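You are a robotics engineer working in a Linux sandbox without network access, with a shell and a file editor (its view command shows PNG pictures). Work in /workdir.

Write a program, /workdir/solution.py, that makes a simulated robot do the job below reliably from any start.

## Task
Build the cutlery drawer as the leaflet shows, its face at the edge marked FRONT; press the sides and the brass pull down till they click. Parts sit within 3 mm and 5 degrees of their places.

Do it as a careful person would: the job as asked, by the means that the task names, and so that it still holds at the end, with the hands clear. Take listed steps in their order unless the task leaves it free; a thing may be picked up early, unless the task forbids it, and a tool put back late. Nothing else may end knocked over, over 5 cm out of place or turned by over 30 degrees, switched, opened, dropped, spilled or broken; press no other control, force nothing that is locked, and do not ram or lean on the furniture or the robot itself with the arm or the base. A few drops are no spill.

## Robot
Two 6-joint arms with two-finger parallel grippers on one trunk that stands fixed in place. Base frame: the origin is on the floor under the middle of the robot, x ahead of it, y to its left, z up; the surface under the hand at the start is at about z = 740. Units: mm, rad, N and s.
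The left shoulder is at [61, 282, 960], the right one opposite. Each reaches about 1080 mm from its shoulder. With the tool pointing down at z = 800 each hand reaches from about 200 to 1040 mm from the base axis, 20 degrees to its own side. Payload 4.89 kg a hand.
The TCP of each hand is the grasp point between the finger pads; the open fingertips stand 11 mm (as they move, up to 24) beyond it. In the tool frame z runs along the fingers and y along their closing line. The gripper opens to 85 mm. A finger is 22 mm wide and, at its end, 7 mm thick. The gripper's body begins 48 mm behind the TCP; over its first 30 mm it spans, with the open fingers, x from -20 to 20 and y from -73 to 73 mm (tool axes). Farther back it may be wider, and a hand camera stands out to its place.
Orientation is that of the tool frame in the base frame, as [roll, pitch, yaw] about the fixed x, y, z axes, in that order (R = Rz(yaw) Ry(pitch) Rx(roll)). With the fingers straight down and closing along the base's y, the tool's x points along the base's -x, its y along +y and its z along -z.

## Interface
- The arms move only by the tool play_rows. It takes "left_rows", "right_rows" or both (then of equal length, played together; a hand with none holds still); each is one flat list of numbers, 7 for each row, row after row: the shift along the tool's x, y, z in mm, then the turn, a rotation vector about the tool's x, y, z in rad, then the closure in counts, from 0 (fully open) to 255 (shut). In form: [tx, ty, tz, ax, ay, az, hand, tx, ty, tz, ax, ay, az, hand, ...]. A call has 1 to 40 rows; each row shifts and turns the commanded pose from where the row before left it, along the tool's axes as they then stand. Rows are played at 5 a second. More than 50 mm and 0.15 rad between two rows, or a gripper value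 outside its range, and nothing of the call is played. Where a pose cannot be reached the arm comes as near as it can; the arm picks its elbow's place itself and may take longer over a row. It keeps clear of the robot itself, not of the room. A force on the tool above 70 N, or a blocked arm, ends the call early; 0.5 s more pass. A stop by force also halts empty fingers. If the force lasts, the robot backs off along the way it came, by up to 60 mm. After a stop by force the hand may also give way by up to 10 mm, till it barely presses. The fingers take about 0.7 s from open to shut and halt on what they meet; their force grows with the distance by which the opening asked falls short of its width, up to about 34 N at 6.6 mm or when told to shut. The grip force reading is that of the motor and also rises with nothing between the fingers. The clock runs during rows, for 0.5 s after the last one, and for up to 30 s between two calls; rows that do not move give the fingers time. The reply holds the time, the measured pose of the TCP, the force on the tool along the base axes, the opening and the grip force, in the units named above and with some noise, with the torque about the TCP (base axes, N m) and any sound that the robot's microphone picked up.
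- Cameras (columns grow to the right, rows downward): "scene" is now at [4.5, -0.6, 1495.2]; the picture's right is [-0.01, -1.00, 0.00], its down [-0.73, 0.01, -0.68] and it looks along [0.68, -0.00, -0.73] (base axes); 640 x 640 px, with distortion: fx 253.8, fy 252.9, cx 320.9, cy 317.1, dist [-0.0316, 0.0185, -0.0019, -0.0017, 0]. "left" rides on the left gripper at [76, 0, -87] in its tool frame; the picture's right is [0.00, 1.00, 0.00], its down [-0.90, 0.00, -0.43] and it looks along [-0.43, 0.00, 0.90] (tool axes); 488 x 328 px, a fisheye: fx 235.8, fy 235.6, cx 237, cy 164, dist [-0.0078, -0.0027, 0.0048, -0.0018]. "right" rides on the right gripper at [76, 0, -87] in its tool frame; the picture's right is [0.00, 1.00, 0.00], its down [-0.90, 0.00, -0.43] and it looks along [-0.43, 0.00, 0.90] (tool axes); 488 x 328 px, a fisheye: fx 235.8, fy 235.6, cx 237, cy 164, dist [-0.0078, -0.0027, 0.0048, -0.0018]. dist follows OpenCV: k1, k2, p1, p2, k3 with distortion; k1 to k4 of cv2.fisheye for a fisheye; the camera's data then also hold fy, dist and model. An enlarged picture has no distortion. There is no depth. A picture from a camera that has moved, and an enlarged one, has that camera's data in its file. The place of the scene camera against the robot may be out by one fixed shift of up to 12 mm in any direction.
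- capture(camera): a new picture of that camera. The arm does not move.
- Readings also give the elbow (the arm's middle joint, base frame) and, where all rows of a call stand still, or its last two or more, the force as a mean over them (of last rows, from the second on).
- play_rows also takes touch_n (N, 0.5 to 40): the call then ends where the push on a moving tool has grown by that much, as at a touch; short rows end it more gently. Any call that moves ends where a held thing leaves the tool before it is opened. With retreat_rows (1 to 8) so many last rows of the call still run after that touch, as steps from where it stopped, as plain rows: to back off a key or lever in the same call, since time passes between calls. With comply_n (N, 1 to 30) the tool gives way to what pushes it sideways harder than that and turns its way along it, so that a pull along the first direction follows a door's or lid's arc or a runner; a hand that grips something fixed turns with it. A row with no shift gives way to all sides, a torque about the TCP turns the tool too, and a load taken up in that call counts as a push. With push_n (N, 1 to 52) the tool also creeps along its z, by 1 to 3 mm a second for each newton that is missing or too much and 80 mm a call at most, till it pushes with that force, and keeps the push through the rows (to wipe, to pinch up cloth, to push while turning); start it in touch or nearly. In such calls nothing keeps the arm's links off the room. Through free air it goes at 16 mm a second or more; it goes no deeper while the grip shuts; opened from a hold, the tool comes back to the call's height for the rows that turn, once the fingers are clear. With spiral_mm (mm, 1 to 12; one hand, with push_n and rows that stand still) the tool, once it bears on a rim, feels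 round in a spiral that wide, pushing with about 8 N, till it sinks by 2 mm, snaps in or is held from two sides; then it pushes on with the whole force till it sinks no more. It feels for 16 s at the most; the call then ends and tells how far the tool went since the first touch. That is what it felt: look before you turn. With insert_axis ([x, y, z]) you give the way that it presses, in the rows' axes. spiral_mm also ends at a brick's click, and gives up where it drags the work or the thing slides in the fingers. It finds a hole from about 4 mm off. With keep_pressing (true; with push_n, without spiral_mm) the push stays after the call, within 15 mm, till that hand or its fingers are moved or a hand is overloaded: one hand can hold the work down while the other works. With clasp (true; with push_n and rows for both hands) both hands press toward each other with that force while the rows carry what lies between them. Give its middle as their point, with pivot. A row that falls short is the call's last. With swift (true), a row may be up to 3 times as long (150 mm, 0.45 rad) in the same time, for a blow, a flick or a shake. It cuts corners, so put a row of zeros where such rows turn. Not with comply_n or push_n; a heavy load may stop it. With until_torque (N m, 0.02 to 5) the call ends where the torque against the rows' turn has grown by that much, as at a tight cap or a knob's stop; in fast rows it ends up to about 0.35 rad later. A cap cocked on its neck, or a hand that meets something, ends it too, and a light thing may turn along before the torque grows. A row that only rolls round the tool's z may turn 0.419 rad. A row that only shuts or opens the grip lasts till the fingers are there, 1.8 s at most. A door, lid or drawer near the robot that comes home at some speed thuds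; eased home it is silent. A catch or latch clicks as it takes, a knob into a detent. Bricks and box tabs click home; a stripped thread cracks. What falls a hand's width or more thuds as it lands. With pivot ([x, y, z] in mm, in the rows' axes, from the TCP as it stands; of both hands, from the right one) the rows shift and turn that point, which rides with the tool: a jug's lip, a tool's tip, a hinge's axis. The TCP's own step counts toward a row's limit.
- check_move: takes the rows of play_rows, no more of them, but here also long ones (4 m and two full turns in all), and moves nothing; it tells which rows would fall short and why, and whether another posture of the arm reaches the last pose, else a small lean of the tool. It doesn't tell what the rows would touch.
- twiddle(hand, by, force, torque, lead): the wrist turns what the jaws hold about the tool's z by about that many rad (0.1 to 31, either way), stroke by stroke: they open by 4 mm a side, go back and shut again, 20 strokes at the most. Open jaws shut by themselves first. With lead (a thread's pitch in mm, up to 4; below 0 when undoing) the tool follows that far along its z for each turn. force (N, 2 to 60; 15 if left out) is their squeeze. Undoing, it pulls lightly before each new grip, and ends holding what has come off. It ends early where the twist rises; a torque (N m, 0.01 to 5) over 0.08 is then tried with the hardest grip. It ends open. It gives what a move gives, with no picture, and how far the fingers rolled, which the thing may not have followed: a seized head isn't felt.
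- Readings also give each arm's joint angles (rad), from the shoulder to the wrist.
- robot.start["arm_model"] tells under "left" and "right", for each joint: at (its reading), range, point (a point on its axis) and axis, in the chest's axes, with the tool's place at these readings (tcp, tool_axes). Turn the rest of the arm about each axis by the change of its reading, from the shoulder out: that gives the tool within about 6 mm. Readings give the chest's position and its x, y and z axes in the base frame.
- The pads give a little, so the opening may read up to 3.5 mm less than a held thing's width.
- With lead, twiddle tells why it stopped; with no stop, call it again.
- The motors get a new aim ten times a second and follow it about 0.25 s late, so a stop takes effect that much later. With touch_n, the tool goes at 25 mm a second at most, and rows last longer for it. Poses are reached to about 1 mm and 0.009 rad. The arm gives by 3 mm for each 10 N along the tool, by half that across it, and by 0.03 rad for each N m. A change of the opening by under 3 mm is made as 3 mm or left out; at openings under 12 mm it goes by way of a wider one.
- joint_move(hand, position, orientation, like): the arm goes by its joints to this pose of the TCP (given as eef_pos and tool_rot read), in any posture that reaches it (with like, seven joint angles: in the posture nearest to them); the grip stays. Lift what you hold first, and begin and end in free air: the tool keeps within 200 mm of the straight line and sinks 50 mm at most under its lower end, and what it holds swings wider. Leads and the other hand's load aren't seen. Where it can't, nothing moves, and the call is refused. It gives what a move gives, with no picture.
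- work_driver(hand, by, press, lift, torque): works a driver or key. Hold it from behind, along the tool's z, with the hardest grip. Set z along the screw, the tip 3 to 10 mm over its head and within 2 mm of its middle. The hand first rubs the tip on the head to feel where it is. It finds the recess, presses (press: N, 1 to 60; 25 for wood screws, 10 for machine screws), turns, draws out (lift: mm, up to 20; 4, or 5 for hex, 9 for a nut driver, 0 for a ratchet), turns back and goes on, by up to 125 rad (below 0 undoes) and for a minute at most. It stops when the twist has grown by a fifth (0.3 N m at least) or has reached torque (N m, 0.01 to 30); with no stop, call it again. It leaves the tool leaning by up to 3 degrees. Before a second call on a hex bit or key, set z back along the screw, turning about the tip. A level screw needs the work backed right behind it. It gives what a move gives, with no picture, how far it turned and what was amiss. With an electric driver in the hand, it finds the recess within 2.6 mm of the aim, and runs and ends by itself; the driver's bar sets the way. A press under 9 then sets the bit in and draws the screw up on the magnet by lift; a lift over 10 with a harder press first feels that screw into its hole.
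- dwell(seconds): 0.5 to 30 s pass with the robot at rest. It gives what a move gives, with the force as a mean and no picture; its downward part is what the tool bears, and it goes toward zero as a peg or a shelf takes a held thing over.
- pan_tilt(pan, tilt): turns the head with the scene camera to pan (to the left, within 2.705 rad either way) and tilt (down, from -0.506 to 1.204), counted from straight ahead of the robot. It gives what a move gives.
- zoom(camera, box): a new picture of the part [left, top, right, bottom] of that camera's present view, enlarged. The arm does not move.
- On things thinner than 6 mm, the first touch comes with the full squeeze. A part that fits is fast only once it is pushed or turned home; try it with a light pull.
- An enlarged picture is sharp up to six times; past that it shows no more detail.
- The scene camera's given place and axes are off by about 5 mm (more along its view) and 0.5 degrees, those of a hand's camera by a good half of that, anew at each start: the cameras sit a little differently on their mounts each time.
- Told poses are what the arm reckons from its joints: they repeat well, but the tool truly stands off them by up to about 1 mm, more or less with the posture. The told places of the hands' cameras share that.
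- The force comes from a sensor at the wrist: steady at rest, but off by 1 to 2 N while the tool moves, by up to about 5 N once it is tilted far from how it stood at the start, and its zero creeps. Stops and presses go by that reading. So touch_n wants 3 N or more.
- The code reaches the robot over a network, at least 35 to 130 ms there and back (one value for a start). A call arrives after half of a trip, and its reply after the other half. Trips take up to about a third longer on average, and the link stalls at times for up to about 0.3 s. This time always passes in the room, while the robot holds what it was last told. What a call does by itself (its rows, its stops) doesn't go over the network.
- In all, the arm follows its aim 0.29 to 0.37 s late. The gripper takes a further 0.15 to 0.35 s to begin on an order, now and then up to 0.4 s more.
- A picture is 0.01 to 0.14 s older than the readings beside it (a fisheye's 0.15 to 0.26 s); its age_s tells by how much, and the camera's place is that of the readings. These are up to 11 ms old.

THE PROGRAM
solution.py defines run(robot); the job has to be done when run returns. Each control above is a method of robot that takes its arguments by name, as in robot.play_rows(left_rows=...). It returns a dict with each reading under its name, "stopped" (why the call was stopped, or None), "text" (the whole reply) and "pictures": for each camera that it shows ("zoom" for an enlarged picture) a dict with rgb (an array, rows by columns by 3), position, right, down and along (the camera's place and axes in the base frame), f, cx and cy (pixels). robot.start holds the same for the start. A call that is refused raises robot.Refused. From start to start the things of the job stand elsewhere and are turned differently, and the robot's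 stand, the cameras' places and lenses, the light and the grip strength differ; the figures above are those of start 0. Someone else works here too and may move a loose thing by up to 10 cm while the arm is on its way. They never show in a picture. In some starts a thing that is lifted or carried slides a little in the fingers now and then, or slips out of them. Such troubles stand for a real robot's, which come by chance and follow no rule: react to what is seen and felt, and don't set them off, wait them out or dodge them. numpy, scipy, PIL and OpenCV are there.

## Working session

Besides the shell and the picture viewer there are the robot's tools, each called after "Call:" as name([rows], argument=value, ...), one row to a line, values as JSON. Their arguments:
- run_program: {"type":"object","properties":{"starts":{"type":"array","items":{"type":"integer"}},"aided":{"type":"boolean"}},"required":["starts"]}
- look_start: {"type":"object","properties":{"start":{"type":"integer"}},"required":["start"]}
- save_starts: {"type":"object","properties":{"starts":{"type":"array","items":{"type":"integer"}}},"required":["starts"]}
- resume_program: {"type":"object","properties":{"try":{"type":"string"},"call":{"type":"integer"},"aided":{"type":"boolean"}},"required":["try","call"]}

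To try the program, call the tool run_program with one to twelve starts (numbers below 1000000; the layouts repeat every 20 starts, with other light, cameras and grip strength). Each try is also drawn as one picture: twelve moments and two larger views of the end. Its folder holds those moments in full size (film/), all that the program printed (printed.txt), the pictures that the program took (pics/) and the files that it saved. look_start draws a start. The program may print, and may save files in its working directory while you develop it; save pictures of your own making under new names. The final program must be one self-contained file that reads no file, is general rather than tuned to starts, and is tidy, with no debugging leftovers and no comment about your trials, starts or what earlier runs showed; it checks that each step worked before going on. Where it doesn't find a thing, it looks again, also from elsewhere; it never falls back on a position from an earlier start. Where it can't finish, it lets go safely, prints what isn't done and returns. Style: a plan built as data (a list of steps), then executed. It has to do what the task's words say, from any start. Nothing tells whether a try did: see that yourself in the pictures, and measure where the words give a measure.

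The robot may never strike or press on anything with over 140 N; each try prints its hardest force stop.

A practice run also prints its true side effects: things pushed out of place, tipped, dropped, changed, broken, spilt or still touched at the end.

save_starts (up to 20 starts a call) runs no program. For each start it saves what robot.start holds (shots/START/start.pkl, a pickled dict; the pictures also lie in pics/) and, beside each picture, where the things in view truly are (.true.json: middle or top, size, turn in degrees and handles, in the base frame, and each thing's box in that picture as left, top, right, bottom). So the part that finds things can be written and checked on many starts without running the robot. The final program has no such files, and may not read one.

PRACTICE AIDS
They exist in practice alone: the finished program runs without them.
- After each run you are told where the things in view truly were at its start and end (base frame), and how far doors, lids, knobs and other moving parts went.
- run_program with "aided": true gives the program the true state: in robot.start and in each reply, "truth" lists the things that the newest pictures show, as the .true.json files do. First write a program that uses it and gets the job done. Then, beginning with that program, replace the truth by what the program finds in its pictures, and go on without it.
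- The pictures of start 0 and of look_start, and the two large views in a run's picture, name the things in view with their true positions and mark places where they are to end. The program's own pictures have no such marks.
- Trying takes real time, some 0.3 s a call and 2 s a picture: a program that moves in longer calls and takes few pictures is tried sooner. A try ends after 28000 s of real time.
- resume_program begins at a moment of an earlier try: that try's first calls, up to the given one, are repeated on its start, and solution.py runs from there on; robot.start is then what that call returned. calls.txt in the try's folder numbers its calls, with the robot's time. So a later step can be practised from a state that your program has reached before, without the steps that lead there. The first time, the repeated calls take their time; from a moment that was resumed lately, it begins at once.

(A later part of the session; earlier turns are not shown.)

```bash
cd /workdir; ls; wc -l src/*
```

```text
__pycache__
data
dev
pics
runs
shots
solution.py
src
start0
   23 src/00_head.py
  172 src/10_geometry.py
  136 src/20_shapes.py
  243 src/30_pictures.py
  161 src/40_search.py
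  225 src/50_arm.py
  134 src/60_world.py
  355 src/70_planning.py
   88 src/75_cell.py
  284 src/80_survey.py
  205 src/85_skills.py
   32 src/90_plan.py
   94 src/95_run.py
 2152 total
```

```bash
cd /workdir; cat src/00_head.py src/10_geometry.py src/20_shapes.py
```

```text
"""Build the cutlery drawer of the leaflet with two arms.

The parts are found by fitting their edges to the cameras' pictures.  Every grasp and every
way is planned against box models of the parts and of the gripper.  Lengths are in mm, angles
in rad, and a pose is a 4 x 4 matrix in the robot's base frame.
"""
import copy
import itertools
from dataclasses import dataclass, replace
from functools import cached_property, lru_cache

import cv2
import numpy as np
from scipy.spatial.transform import Rotation

HANDS = ("left", "right")
OTHER = {"left": "right", "right": "left"}


class Setback(Exception):
    """Something did not go as planned; the step may be tried again."""


# ---------------------------------------------------------------------------------------------
# Poses and boxes
# ---------------------------------------------------------------------------------------------

X, Y, Z = np.eye(3)


def unit(v):
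    return v / np.maximum(np.linalg.norm(v, axis=-1, keepdims=True), 1e-9)


def make_pose(place=(0, 0, 0), turn=(0, 0, 0)):
    """The pose with this origin and this rotation vector."""
    pose = np.eye(4)
    pose[:3, :3] = cv2.Rodrigues(np.array(turn, float))[0]
    pose[:3, 3] = place
    return pose


def shift(x=0.0, y=0.0, z=0.0):
    pose = np.eye(4)
    pose[:3, 3] = x, y, z
    return pose


def spin(axis, angle):
    return make_pose(turn=np.asarray(axis) * angle)


def inverse(pose):
    out = np.eye(4)
    out[:3, :3] = pose[:3, :3].T
    out[:3, 3] = -pose[:3, :3].T @ pose[:3, 3]
    return out


def carry(pose, points):
    """Points of a pose's own frame, in the frame that the pose is given in."""
    return np.asarray(points) @ pose[:3, :3].T + pose[:3, 3]


def rotation_vector(pose):
    return Rotation.from_matrix(pose[:3, :3]).as_rotvec()


def difference(pose, reference):
    """Shift and turn that lead from the reference to the pose, in the reference's axes."""
    step = inverse(reference) @ pose
    return np.r_[step[:3, 3], rotation_vector(step)]


def heading(pose):
    return np.arctan2(pose[1, 0], pose[0, 0])


def wrap(angle):
    return (angle + np.pi) % (2 * np.pi) - np.pi


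def moved_to(pose, place):
    out = pose.copy()
    out[:3, 3] = place
    return out


def level(pose):
    """The pose without its tilt."""
    return shift(*pose[:3, 3]) @ spin(Z, heading(pose))


def within(region, points):
    """Which points lie over the rectangle, given by its least and its greatest x and y."""
    return np.all((points[..., :2] > region[0]) & (points[..., :2] < region[1]), -1)


class Boxes:
    """A set of oriented boxes."""

    CORNERS = np.array(list(itertools.product((-1.0, 1.0), repeat=3)))

    def __init__(self, centres=(), axes=(), halves=()):
        self.centres = np.reshape(centres, (-1, 3))
        self.axes = np.reshape(axes, (-1, 3, 3))
        self.halves = np.reshape(halves, (-1, 3))

    @classmethod
    def spans(cls, *spans):
        """Boxes given as (x0, x1, y0, y1, z0, z1)."""
        ends = np.array(spans, float).reshape(-1, 3, 2)
        return cls(ends.mean(2), np.tile(np.eye(3), (len(ends), 1, 1)), np.ptp(ends, axis=2) / 2)

    @classmethod
    def bars(cls, starts, ends, widths, depths, side=X):
        """Boxes that run from the starts to the ends; their depth lies toward the side."""
        starts, ends = np.array(starts, float), np.array(ends, float)
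        along = unit(ends - starts)
        across = unit(np.cross(along, side))
        halves = np.broadcast_arrays(np.linalg.norm(ends - starts, axis=1), widths, depths)
        return cls((starts + ends) / 2, np.stack([along, across, np.cross(along, across)], 2),
                   np.transpose(halves) / 2)

    def __len__(self):
        return len(self.centres)

    def __add__(self, other):
        return Boxes(np.r_[self.centres, other.centres], np.r_[self.axes, other.axes],
                     np.r_[self.halves, other.halves])

    def __getitem__(self, which):
        return Boxes(self.centres[which], self.axes[which], self.halves[which])

    def at(self, pose):
        return Boxes(carry(pose, self.centres), pose[:3, :3] @ self.axes, self.halves)

    def grown(self, margin):
        return Boxes(self.centres, self.axes, np.maximum(self.halves + margin, 0.01))

    def corners(self):
        local = self.CORNERS * self.halves[:, None]
        return self.centres[:, None] + local @ self.axes.transpose(0, 2, 1)

    def extents(self):
        """Half sizes along the axes of the frame."""
        return (np.abs(self.axes) @ self.halves[..., None])[..., 0]

    def lowest(self):
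        return (self.centres - self.extents())[:, 2].min()

    def highest(self):
        return (self.centres + self.extents())[:, 2].max()

    def gap(self, other, enough=40.0):
        """A lower bound on the distance to the other boxes; negative where they overlap."""
        apart = (np.abs(self.centres[:, None] - other.centres)
                 - self.extents()[:, None] - other.extents()).max(2)
        i, j = np.nonzero(apart < enough)
        if not len(i):
            return enough
        a, b = self.axes[i].transpose(0, 2, 1), other.axes[j].transpose(0, 2, 1)
        crossed = unit(np.cross(a[:, :, None], b[:, None]).reshape(-1, 9, 3))
        lines = np.concatenate([a, b, crossed], 1)
        gaps = (np.abs(lines @ (self.centres[i] - other.centres[j])[..., None])
                - np.abs(lines @ self.axes[i]) @ self.halves[i][..., None]
                - np.abs(lines @ other.axes[j]) @ other.halves[j][..., None])[..., 0]
        gaps[np.linalg.norm(lines, axis=2) < 0.5] = -np.inf
        return min(gaps.max(1).min(), enough)

    def contain(self, points):
        """Which of the points lie inside a box."""
        local = ((points[:, None] - self.centres)[:, :, None] @ self.axes)[:, :, 0]
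        return (np.abs(local) < self.halves).all(2).any(1)

    def depths(self, eye, rays):
        """How far each ray, a unit vector from the eye, goes till it meets a box."""
        depths = np.full(len(rays), np.inf)
        offsets = self.centres - eye
        misses = (offsets ** 2).sum(1) - np.maximum(rays @ offsets.T, 0) ** 2
        i, j = np.nonzero(misses < (self.halves ** 2).sum(1))
        start = -(offsets[:, None] @ self.axes)[:, 0][j]
        ways = (rays[i, None] @ self.axes[j])[:, 0]
        ways[np.abs(ways) < 1e-9] = 1e-9
        first, second = (-self.halves[j] - start) / ways, (self.halves[j] - start) / ways
        enters, leaves = np.minimum(first, second).max(1), np.maximum(first, second).min(1)
        met = (enters < leaves) & (enters > 0)
        np.minimum.at(depths, i[met], enters[met])
        return depths

    def hide(self, eye, points):
        """Which of the points the boxes hide from the eye."""
        return self.depths(eye, unit(points - eye)) < np.linalg.norm(points - eye, axis=1)


# ---------------------------------------------------------------------------------------------
# The parts.  Each has x along its length, y across it and z up, about its middle.
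# ---------------------------------------------------------------------------------------------

HALF_TURN = {"x": spin(X, np.pi), "y": spin(Y, np.pi), "z": spin(Z, np.pi)}


@dataclass
class Edges:
    """Points on a shape's edges.  The normals of the two faces that meet there are as long as
    these faces are wide.  Details are the edges that tell the shape from its likes."""
    points: np.ndarray
    tangents: np.ndarray
    normals: np.ndarray
    details: np.ndarray

    def __getitem__(self, which):
        return Edges(*(values[which] for values in vars(self).values()))

    def __add__(self, other):
        return Edges(*map(np.concatenate, zip(vars(self).values(), vars(other).values())))

    def at(self, pose):
        turn = pose[:3, :3].T
        return Edges(carry(pose, self.points), self.tangents @ turn, self.normals @ turn,
                     self.details)


def convex_edges(solid, cuts, spacing):
    """The outer edges of what is left of the solid boxes once the cuts are taken away."""
    boxes = solid + cuts
    points, axes, owners = [], [], []
    for owner, (centre, half) in enumerate(zip(boxes.centres, boxes.halves)):
        for axis, signs in itertools.product(range(3), itertools.product((-1, 1), repeat=2)):
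            count = max(int(2 * half[axis] / spacing), 2 * int(half[axis] > 1.2))
            for along in (np.arange(count) + 0.5) / max(count, 1) * 2 - 1:
                points.append(centre + half * np.roll([along, *signs], axis))
                axes.append(np.roll(np.eye(3), -axis, 0))
                owners.append(owner)
    points, axes, owners = np.array(points), np.array(axes), np.array(owners)
    sides = np.array(list(itertools.product((-1.0, 1.0), repeat=2)))
    probes = [points + 0.1 * side @ axes[:, 1:] for side in sides]
    filled = np.array([solid.contain(probe) & ~cuts.contain(probe) for probe in probes]).T
    widths = np.maximum(2 * axes[:, [2, 1]] @ boxes.halves[owners][..., None], 4)
    normals = -sides[filled.argmax(1)][:, :, None] * axes[:, 1:] * widths
    return Edges(points, axes[:, 0], normals, owners > 0)[filled.sum(1) == 1]


def hole_rim(centre, radius):
    angles = np.linspace(0, 2 * np.pi, 12, endpoint=False)
    outward = np.c_[np.cos(angles), np.sin(angles), 0 * angles]
    return Edges(centre + radius * outward, np.cross(Z, outward),
                 np.tile(2 * radius * Z, (12, 2, 1)), np.ones(12, bool))


class Shape:
    """A kind of part: its colour, its solid boxes, the boxes to hold it by, its edges and the
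    half turns that leave it alike."""

    def __init__(self, colour, size, solid=None, cuts=(), alike="", spacing=4.0):
        self.colour, self.half = colour, np.array(size) / 2
        self.hull = self.holds = Boxes(np.zeros(3), np.eye(3), self.half)
        self.boxes = self.hull if solid is None else Boxes.spans(*solid)
        self.edges = convex_edges(self.boxes, Boxes.spans(*cuts), spacing)
        self.symmetries = [np.eye(4)] + [HALF_TURN[axis] for axis in alike]


def grooves(size, side, places, width, depth):
    _, y, z = np.array(size) / 2
    return [(x - width / 2, x + width / 2, side * y, side * (y - depth), -z, z) for x in places]


def board(colour, size, front_grooves=(), back_grooves=(), alike="y"):
    """A board whose corners are tapered to lead it into its grooves."""
    cuts = grooves(size, -1, front_grooves, 8.6, 4) + grooves(size, 1, back_grooves, 8.6, 4)
    shape = Shape(colour, size, cuts=cuts, alike=alike, spacing=3.0)
    points = shape.edges.points
    inside = shape.half - np.abs(points)
    near_end, near_top = np.clip(1 - inside[:, 0] / 10, 0, 1), np.clip(1 - inside[:, 2] / 8, 0, 1)
    points[:, 0] -= np.sign(points[:, 0]) * 2.0 * near_end * near_top
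    points[:, 1] *= 1 - 1.4 / shape.half[1] * near_end * near_top
    return shape


def side_shape(inner_face):
    size = (270, 14, 68)
    dowels = [(x - 3.5, x + 3.5, -3.5, 3.5, -43, -34) for x in (-100, 100)]
    return Shape("pine", size, [(-135, 135, -7, 7, -34, 34), *dowels],
                 grooves(size, inner_face, (-123, 58, 123), 12.6, 5), spacing=3.0)


def bottom_shape():
    shape = Shape("pine", (260, 270, 12), alike="z")
    for x, y in itertools.product((-123, 123), (-100, 100)):
        shape.edges += hole_rim((x, y, 6), 4.3)
    return shape


def face_shape():
    hooks = [(side * 95, side * 115, *span) for side in (-1, 1)
             for span in ((9.5, 32.5, 29.5, 31.5), (29, 32.5, 9.5, 29.5))]
    return Shape("white", (290, 19, 95), [(-145, 145, -9.5, 9.5, -47.5, 47.5), *hooks],
                 [(-26, 26, -9.5, 9.5, 44.5, 47.5)], spacing=3.0)


def till_shape():
    walls = [(-114, 114, side * 23, side * 28, -11, 11) for side in (-1, 1)]
    walls += [(x - 3, x + 3, -28, 28, -11, 11) for x in (-111, 0, 111)]
    shape = Shape("pine", (228, 56, 22), [(-114, 114, -28, 28, -11, -7), *walls], alike="z")
    shape.holds = shape.hull + shape.boxes[[1, 2, 4]]
    return shape


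def pull_shape():
    legs = [(-25, 25, y - 1.5, y + 1.5, -8, 8) for y in (-19.5, -3, 19.5)]
    return Shape("brass", (50, 42, 16), [(-25, 25, -21, 21, 5, 8), *legs],
                 [(-25, 25, -4.6, -3.6, 7.6, 8)], spacing=2.0)


LONG_SLOTS, SHORT_SLOTS = (-58, 0, 58), (-38.7, 38.7)
SHAPES = {
    "bottom": bottom_shape(),
    "left side": side_shape(-1),
    "right side": side_shape(1),
    "inner front": board("pine", (241.4, 12, 68), back_grooves=LONG_SLOTS),
    "back": board("pine", (241.4, 12, 68), front_grooves=SHORT_SLOTS),
    "cross divider": board("walnut", (241.4, 12, 45), LONG_SLOTS, SHORT_SLOTS),
    "long divider": board("walnut", (176.4, 8, 45), alike="xyz"),
    "short divider": board("walnut", (60.4, 8, 45), alike="xyz"),
    "face": face_shape(),
    "pull": pull_shape(),
    "till": till_shape(),
    "leaflet": Shape("white", (430, 4, 305), spacing=8.0),
}
```

```bash
cd /workdir; cat src/30_pictures.py src/40_search.py
```

```text
# ---------------------------------------------------------------------------------------------
# Pictures, and the fit of shapes to them
# ---------------------------------------------------------------------------------------------

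TABLE = 740.0
TINTS = {"table": ((-0.2, 0.17), (-0.04, 0.04), (-0.7, 0.4)),
         "pine": ((0.3, 1.25), (0.035, 0.17), (-1.2, 1.2)),
         "walnut": ((0.58, 1.5), (-0.11, 0.035), (-1.9, 0.35)),
         "brass": ((0.9, 2.2), (0.17, 0.6), (-1.6, 0.7)),
         "white": ((0.06, 0.6), (-0.06, 0.06), (0.16, 1.4))}


class Estimate:
    """A pose that is being measured: a prior, and a shift and turn about a pivot's axes whose
    expected sizes are the spread."""

    def __init__(self, prior, spread, pivot=None):
        self.prior, self.spread = prior, np.array(spread, float)
        self.pivot = shift(*prior[:3, 3]) if pivot is None else pivot
        self.change, self.pose = np.zeros(6), prior

    def adjust(self, step):
        self.change = self.change + step
        change = make_pose(self.change[:3], self.change[3:])
        self.pose = self.pivot @ change @ inverse(self.pivot) @ self.prior


class Picture:
    """A picture with its camera, whose told pose the mount corrects, and the arms' boxes."""

    def __init__(self, data, mount, arms):
        self.rgb, self.mount, self.arms = data["rgb"], mount, arms
        self.told = np.eye(4)
        self.told[:3] = np.column_stack([data[k] for k in ("right", "down", "along", "position")])
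        self.focal = np.array([data["f"], data.get("fy", data["f"])])
        self.centre = np.array([data["cx"], data["cy"]]) - 0.5
        self.fisheye = data["dist"] if data.get("model") == "fisheye" else None
        self.size = np.array(self.rgb.shape[1::-1])

    @property
    def pose(self):
        return self.told @ self.mount.pose

    @property
    def eye(self):
        return self.pose[:3, 3]

    def project(self, points):
        local = carry(inverse(self.pose), points)
        if self.fisheye is None:
            return self.centre + self.focal * local[..., :2] / np.maximum(local[..., 2:], 1.0)
        radius = np.hypot(local[..., :1], local[..., 1:2]) + 1e-9
        angle = np.arctan2(radius, local[..., 2:])
        bent = angle * np.polyval([*self.fisheye[::-1], 1], np.minimum(angle, 1.3) ** 2)
        return self.centre + self.focal * local[..., :2] * bent / radius

    def rays(self, pixels):
        flat = (pixels - self.centre) / self.focal
        depth = np.ones(flat.shape[:-1] + (1,))
        if self.fisheye is not None:
            angle = np.linalg.norm(flat, axis=-1, keepdims=True) + 1e-9
            depth = angle / np.tan(angle)
        return unit(np.concatenate([flat, depth], -1)) @ self.pose[:3, :3].T

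    def shows(self, pixels, margin=4):
        u, v = pixels[..., 0], pixels[..., 1]
        width, height = self.size - 1 - margin
        inside = (u > margin) & (u < width) & (v > margin) & (v < height)
        if self.fisheye is None:
            return inside
        return inside & (np.hypot(u - self.centre[0], v - self.centre[1]) < self.focal[0] - margin)

    def scale(self, points):
        """Pixels for each mm at these points."""
        local = carry(inverse(self.pose), points)
        distance = local[..., 2] if self.fisheye is None else np.linalg.norm(local, axis=-1)
        return self.focal[0] / np.maximum(distance, 20.0)

    @staticmethod
    def sample(image, pixels):
        """The image at rows of pixels."""
        return cv2.remap(image, pixels.astype(np.float32), None, cv2.INTER_LINEAR,
                         borderMode=cv2.BORDER_REPLICATE)

    @cached_property
    def smooth(self):
        return cv2.GaussianBlur(self.rgb.astype(np.float32), (0, 0), 0.8)

    @cached_property
    def slopes(self):
        """The structure tensor (xx, xy, yy) of the colours, and the brightness."""
        dx, dy = (cv2.Sobel(self.smooth, -1, *order, scale=1 / 8) for order in ((1, 0), (0, 1)))
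        return np.dstack([(dx * dx).mean(2), (dx * dy).mean(2), (dy * dy).mean(2),
                          self.smooth.mean(2)])

    @cached_property
    def grain(self):
        """The contrast that mere noise has in this picture."""
        xx, _, yy, brightness = cv2.split(self.slopes[::3, ::3])
        return np.percentile((np.sqrt(xx + yy) / (brightness + 40))[brightness > 50], 40)

    @cached_property
    def colours(self):
        """A mask for each colour.  The cameras' white balance varies, so a pixel's warmth,
        greenness and lightness are counted from those of the blue table."""
        red, green, blue = cv2.split(np.log(self.smooth + 6))
        tints = cv2.merge([red - blue, green - (red + blue) / 2, (red + green + blue) / 3])
        spots = np.mgrid[450:1100:10, -650:650:10, TABLE:TABLE + 1].reshape(3, -1).T
        pixels = self.project(spots)
        seen = tints[tuple(pixels[self.shows(pixels)].astype(int).T[::-1])]
        seen = seen[seen[:, 2] > 3.9] if np.any(seen[:, 2] > 3.9) else tints.reshape(-1, 3)
        table = np.median(seen[seen[:, 0] < np.percentile(seen[:, 0], 15) + 0.12], 0)
        return {colour: cv2.inRange(tints, *(np.array(bounds).T + table)) > 0
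                for colour, bounds in TINTS.items()}

    @cached_property
    def ridges(self):
        """The pixels on thin edges, the direction across each, and for each of eight directions
        the distance from every pixel to the nearest edge that runs so."""
        xx, xy, yy, brightness = np.moveaxis(cv2.GaussianBlur(self.slopes, (0, 0), 0.7), 2, 0)
        contrast = np.sqrt(np.hypot(xx - yy, 2 * xy)) / (brightness + 40)
        angle = np.arctan2(2 * xy, xx - yy) / 2
        across = np.dstack([np.cos(angle), np.sin(angle)])
        pixels = np.dstack(np.meshgrid(*map(np.arange, self.size)))
        on_edge = contrast > 0.008 + 1.6 * self.grain
        for side in (-1, 1):
            on_edge &= contrast >= self.sample(contrast, pixels + side * across)
        near = [np.abs(wrap(2 * angle - k * np.pi / 4)) < 0.75 for k in range(8)]
        distances = [cv2.distanceTransform(np.uint8(~(on_edge & n)), cv2.DIST_L2, 3) for n in near]
        return pixels[on_edge], across[on_edge], np.array(distances)

    def depths(self, boxes):
        """For every pixel, how far away the nearest of the boxes or the arms is."""
        pixels = np.dstack(np.meshgrid(*(np.arange(2, n + 2, 4) for n in self.size)))
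        depths = (boxes + self.arms).depths(self.eye, self.rays(pixels).reshape(-1, 3))
        depths = np.float32(np.minimum(depths, 1e4)).reshape(pixels.shape[:2])
        return cv2.erode(depths, np.ones((3, 3), np.uint8)).repeat(4, 0).repeat(4, 1)

    def on_level(self, pixels, heights):
        """The points at these heights that the pixels show."""
        rays = self.rays(pixels)
        return self.eye + rays * (heights - self.eye[2]) / np.minimum(rays[..., 2:], -0.05)

    def visible(self, edges, blockers):
        """The edge points that this picture should show."""
        toward = unit(self.eye - edges.points)
        widths = (edges.normals @ toward[..., None]).max((1, 2)) * self.scale(edges.points)
        end_on = np.abs((edges.tangents * toward).sum(1)) > 0.97
        edges = edges[(widths > 2.5) & ~end_on & self.shows(self.project(edges.points))]
        nearer = edges.points + 1.5 * unit(self.eye - edges.points)
        return edges[~(blockers + self.arms).hide(self.eye, nearer)]

    def match(self, edges, reach):
        """Look across each edge point, as far as the reach, for the picture's own edge.

        Gives the direction across, how far along it that edge lies in pixels, and how clear
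        it is, from 0 to 1."""
        pixels = self.project(edges.points)
        along = unit(self.project(edges.points + edges.tangents) - pixels)
        across = np.c_[-along[:, 1], along[:, 0]]
        limit = np.clip(reach * self.scale(edges.points), 1.5, 40)[:, None]
        steps = np.arange(-np.ceil(limit.max()) - 1, np.ceil(limit.max()) + 2)
        line = pixels[:, None] + steps[:, None] * across[:, None]
        xx, xy, yy, brightness = np.moveaxis(
            sum(self.sample(self.slopes, line + k * along[:, None]) for k in (-1, 0, 1)) / 3, 2, 0)
        nx, ny = across[:, :1], across[:, 1:]
        crossing = xx * nx * nx + 2 * xy * nx * ny + yy * ny * ny
        strength = np.sqrt(np.maximum(crossing - 2 * (xx + yy - crossing), 0))
        before, here, after = strength[:, :-2], strength[:, 1:-1], strength[:, 2:]
        contrast = here / (brightness[:, 1:-1] + 40)
        clarity = np.clip((contrast - self.grain) / (0.008 + self.grain), 0, 1)
        clarity *= (here >= before) & (here > after) & (np.abs(steps[1:-1]) <= limit + 0.5)
        best = (clarity * contrast ** 0.5 * np.exp(-1.5 * (steps[1:-1] / limit) ** 2)).argmax(1)
        before, here, after, clarity = (values[np.arange(len(best)), best]
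                                        for values in (before, here, after, clarity))
        fraction = 0.5 * (after - before) / np.maximum(2 * here - before - after, 1e-6)
        return across, steps[1:-1][best] + np.clip(fraction, -0.5, 0.5), clarity


@dataclass
class Sighting:
    """A shape that is to be fitted to a picture, with the boxes that may hide it."""
    picture: Picture
    shape: Shape
    estimate: Estimate
    blockers: Boxes

    def visible(self):
        """The edge points to look for, in the shape's own frame."""
        pose = self.estimate.pose
        own = self.shape.boxes.grown(-1.2).at(pose)
        return self.picture.visible(self.shape.edges.at(pose), self.blockers + own).at(inverse(pose))

    def support(self):
        """The visible edge points, and how well the picture bears out each one."""
        edges = self.visible().at(self.estimate.pose)
        if not len(edges.points):
            return edges, np.zeros(0)
        _, offsets, clarity = self.picture.match(edges, 1.0)
        allowed = np.hypot(0.8, 0.45 * self.picture.scale(edges.points))
        return edges, clarity * np.exp(-0.5 * (offsets / allowed) ** 2)

    def equations(self, edges, reach, unknowns):
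        """Weighted rows and right sides of the linear system that moves edges onto edges."""
        picture = self.picture
        edges = edges.at(self.estimate.pose)
        across, offsets, clarity = picture.match(edges, reach)
        pixels, scale = picture.project(edges.points), picture.scale(edges.points)
        slope = np.column_stack([((picture.project(edges.points + 0.1 * axis) - pixels)
                                  * across).sum(1) * 10 for axis in np.eye(3)])
        rows = np.zeros((len(offsets), 6 * len(unknowns)))
        for estimate, pivot, sign in ((self.estimate, self.estimate.pivot, 1),
                                      (picture.mount, picture.told, -1)):
            if estimate in unknowns:
                local = slope @ pivot[:3, :3]
                lever = carry(inverse(pivot), edges.points) - estimate.change[:3]
                first = 6 * unknowns.index(estimate)
                rows[:, first:first + 6] = sign * np.c_[local, np.cross(lever, local)]
        tolerance = np.hypot(0.5, 0.35 * reach * scale)
        weights = np.sqrt(clarity) / (1 + (offsets / tolerance) ** 2) / np.hypot(1.0, 0.6 * scale)
        return rows * weights[:, None], offsets * weights


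def fit(sightings, unknowns, reaches=(3.0, 1.5, 0.8)):
    """Adjust the unknown estimates till the shapes' edges lie on those of the pictures.

    Returns how far each unknown's six numbers may still be off."""
    firmness = 1 / np.concatenate([estimate.spread for estimate in unknowns]) ** 2
    for reach in reaches:
        seen = [(sighting, sighting.visible()) for sighting in sightings]
        for _ in range(3):
            matrix = np.diag(firmness)
            side = -firmness * np.concatenate([estimate.change for estimate in unknowns])
            for sighting, edges in seen:
                if len(edges.points):
                    rows, offsets = sighting.equations(edges, reach, unknowns)
                    matrix += rows.T @ rows
                    side += rows.T @ offsets
            for estimate, step in zip(unknowns, np.linalg.solve(matrix, side).reshape(-1, 6)):
                estimate.adjust(step)
    return np.sqrt(np.diag(np.linalg.inv(matrix))).reshape(-1, 6)


# ---------------------------------------------------------------------------------------------
# The search for a shape whose pose is not known
# ---------------------------------------------------------------------------------------------

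RESTING = (6.0, 6.0, 0.7, 0.004, 0.004, 0.06)
LEANING = (8.0, 8.0, 10.0, 0.12, 0.12, 0.08)
LOOKALIKES = {"inner front": "back", "back": "inner front",
              "left side": "right side", "right side": "left side"}


class Scan:
    """Rates many poses of a shape at once against one picture.  The rest is the shape's pose
    but for its place on the table and its turn about the upright."""

    def __init__(self, picture, depths, shape, rest):
        self.picture, self.depths, self.rest = picture, depths, rest
        self.random = np.random.default_rng(0)
        self.coloured = picture.colours[shape.colour]
        edges, up = shape.edges, rest[2, :3]
        open_above = ~shape.boxes.grown(-1.2).hide(2000 * up, edges.points + 1.5 * up)
        upper = ((unit(edges.normals) @ up).max(1) > 0.4) & open_above
        self.level_edges = edges[upper & (np.abs(edges.tangents @ up) < 0.2)].at(rest)
        self.probes = (edges[self.random.choice(np.flatnonzero(upper), 56)]
                       + edges[self.random.choice(np.flatnonzero(~upper), 32)])
        self.weights = np.r_[np.ones(56), np.full(32, 0.6)]

    def guesses(self, region):
        """Poses that lay one of the shape's upper edges on an edge of the right colour."""
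        picture = self.picture
        pixels, across, _ = picture.ridges
        columns, rows = pixels.T
        patches = cv2.erode(np.uint8(self.coloured), np.ones((3, 3), np.uint8))
        tops = picture.on_level(pixels, self.level_edges.points[:, 2].max())
        wanted = ((cv2.dilate(patches, np.ones((7, 7), np.uint8))[rows, columns] > 0)
                  & (np.linalg.norm(tops - picture.eye, axis=1) < self.depths[rows, columns])
                  & within(region, tops))
        count = min(4 * wanted.sum(), 3000)
        if count < 100:
            return np.zeros((0, 4, 4))
        chosen = self.random.choice(np.flatnonzero(wanted), count)
        edges = self.level_edges[self.random.integers(len(self.level_edges.points), size=count)]
        along = across[chosen] @ [[0, 1], [-1, 0]] * self.random.choice((-1, 1), (count, 1))
        first = picture.on_level(pixels[chosen], edges.points[:, 2:])
        ways = picture.on_level(pixels[chosen] + along, edges.points[:, 2:]) - first
        yaws = np.arctan2(*ways.T[1::-1]) - np.arctan2(*edges.tangents.T[1::-1])
        turns = Rotation.from_rotvec(yaws[:, None] * Z).as_matrix()
        poses = np.tile(self.rest, (count, 1, 1))
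        poses[:, :3, :3] = turns @ self.rest[:3, :3]
        poses[:, :2, 3] = (first - (turns @ edges.points[..., None])[..., 0])[:, :2]
        return poses[np.argsort(-self.rate(poses, 6.0, slice(0, 72, 4)))[:400]]

    def rate(self, poses, tolerance, which=slice(None)):
        """How well each pose agrees with the picture's edges and colours, from 0 to 1."""
        picture, probes, weights = self.picture, self.probes[which], self.weights[which]
        turns, places = poses[:, :3, :3].transpose(0, 2, 1), poses[:, None, :3, 3]
        eyes = ((picture.eye - places) @ poses[:, :3, :3])[:, 0]
        facing = ((probes.normals @ eyes.T).T > (probes.normals @ probes.points[..., None]).T).any(1)
        points = probes.points @ turns + places
        pixels = picture.project(points)
        along = picture.project(points + probes.tangents @ turns) - pixels
        inner = picture.project((probes.points - 2 * unit(probes.normals).sum(1)) @ turns + places)
        shown = picture.shows(pixels) & picture.shows(inner)
        at, inside = (tuple(np.moveaxis(np.rint(p[..., ::-1]).astype(int) * shown[..., None], 2, 0))
                      for p in (pixels, inner))
        shown &= np.linalg.norm(points - picture.eye, axis=2) < self.depths[at]
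        direction = np.rint(np.arctan2(along[..., 0], -along[..., 1]) * 8 / np.pi).astype(int) % 8
        misses = picture.ridges[2][(direction, *at)] / (1 + tolerance * picture.scale(places))
        values = np.maximum(1 - 0.7 * misses, 0.3) * (0.2 + 0.8 * self.coloured[inside])
        return (np.where(shown, values, 0.35) * facing) @ weights / (facing @ weights + 1e-6)

    def climb(self, poses, spread, tries=32):
        """Improve each pose by trying smaller and smaller random changes."""
        for size in (1.0, 0.6, 0.4, 0.2):
            changes = self.random.normal(size=(len(poses), tries, 6)) * size * np.array(spread)
            changes *= self.random.random(changes.shape) < 0.6
            changes[:, 0] = 0
            trials = np.repeat(poses, tries, 0)
            turns = Rotation.from_rotvec(changes[..., 3:].reshape(-1, 3)).as_matrix()
            trials[:, :3, :3] = turns @ trials[:, :3, :3]
            trials[:, :3, 3] += changes[..., :3].reshape(-1, 3)
            rates = self.rate(trials, 1 + 5 * size).reshape(-1, tries)
            poses = trials[np.arange(len(poses)) * tries + rates.argmax(1)]
        return poses, rates.max(1)


def distinct(poses, rates, count, apart):
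    """The best rated poses that differ from each other."""
    marks = np.concatenate([poses[:, :3, 3], 40 * poses[:, :3, :3].reshape(-1, 9)], 1)
    rates, chosen = rates.copy(), []
    while len(chosen) < count and rates.max(initial=0) > 0:
        chosen.append(rates.argmax())
        rates[np.linalg.norm(marks - marks[chosen[-1]], axis=1) < apart] = 0
    return poses[chosen]


def candidates(pictures, shape, rests, spread, known, region, count):
    """The likeliest poses of the shape in a region of the table."""
    found, ratings = [np.zeros((0, 4, 4))], [np.zeros(0)]
    for picture in pictures:
        depths = picture.depths(known)
        for rest in rests:
            scan = Scan(picture, depths, shape, rest)
            poses = scan.guesses(region)
            rates = scan.rate(poses, 5.0)
            poses = distinct(poses, rates * (rates > 0.42), 8, 12)
            if len(poses):
                poses, rates = scan.climb(poses, spread)
                found.append(poses)
                ratings.append(rates * (rates > 0.42))
    return distinct(np.concatenate(found), np.concatenate(ratings), count, 8)


@dataclass
class Finding:
    """A fitted pose.  The score tells how much of the shape the pictures bear out, the
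    evidence how much its details speak for it rather than for a like one."""
    pose: np.ndarray
    score: float
    evidence: float


def judge(pictures, shape, pose, known):
    borne_out, total, evidence = 0.0, 12.0, 0.0
    for picture in pictures:
        edges, support = Sighting(picture, shape, Estimate(pose, RESTING), known).support()
        inner = picture.project(edges.points - 2 * unit(edges.normals).sum(1))
        columns, rows = np.clip(inner.astype(int), 0, picture.size - 1).T
        weights = np.where((unit(edges.normals)[..., 2] > 0.4).any(1), 1.0, 0.35)
        borne_out += weights @ (support * (0.5 + 0.5 * picture.colours[shape.colour][rows, columns]))
        total += weights.sum()
        evidence += (weights * (support - 0.45))[edges.details].sum()
    return Finding(pose, borne_out / total, evidence)


def refine(pictures, shape, pose, spread, known, reaches=(3.0, 1.5, 0.8)):
    estimate = Estimate(pose, spread)
    fit([Sighting(picture, shape, estimate, known) for picture in pictures], [estimate], reaches)
    return judge(pictures, shape, estimate.pose, known)


def end_for_end(pose):
    """The pose turned by half a turn about whichever of its axes stands upright."""
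    return pose @ HALF_TURN["xyz"[np.abs(pose[2, :3]).argmax()]]


def identify(name, poses, pictures, spread, known, rivals):
    """The best of the poses at which the pictures show this part rather than one of its rivals."""
    shape, findings = SHAPES[name], []
    for pose in poses:
        fitted = refine(pictures, shape, pose, spread, known)
        ways = [fitted, judge(pictures, shape, end_for_end(fitted.pose), known)]
        best = max(ways, key=lambda finding: finding.evidence)
        if best is not fitted:
            best = refine(pictures, shape, best.pose, spread, known, (1.5, 0.8))
        others = [judge(pictures, SHAPES[rival], way.pose, known).evidence
                  for rival in rivals for way in ways]
        if best.evidence >= max(others, default=-np.inf) and shape.boxes.at(best.pose).gap(known) > -7:
            findings.append(best)
    return max(findings, key=lambda finding: finding.score, default=None)
```

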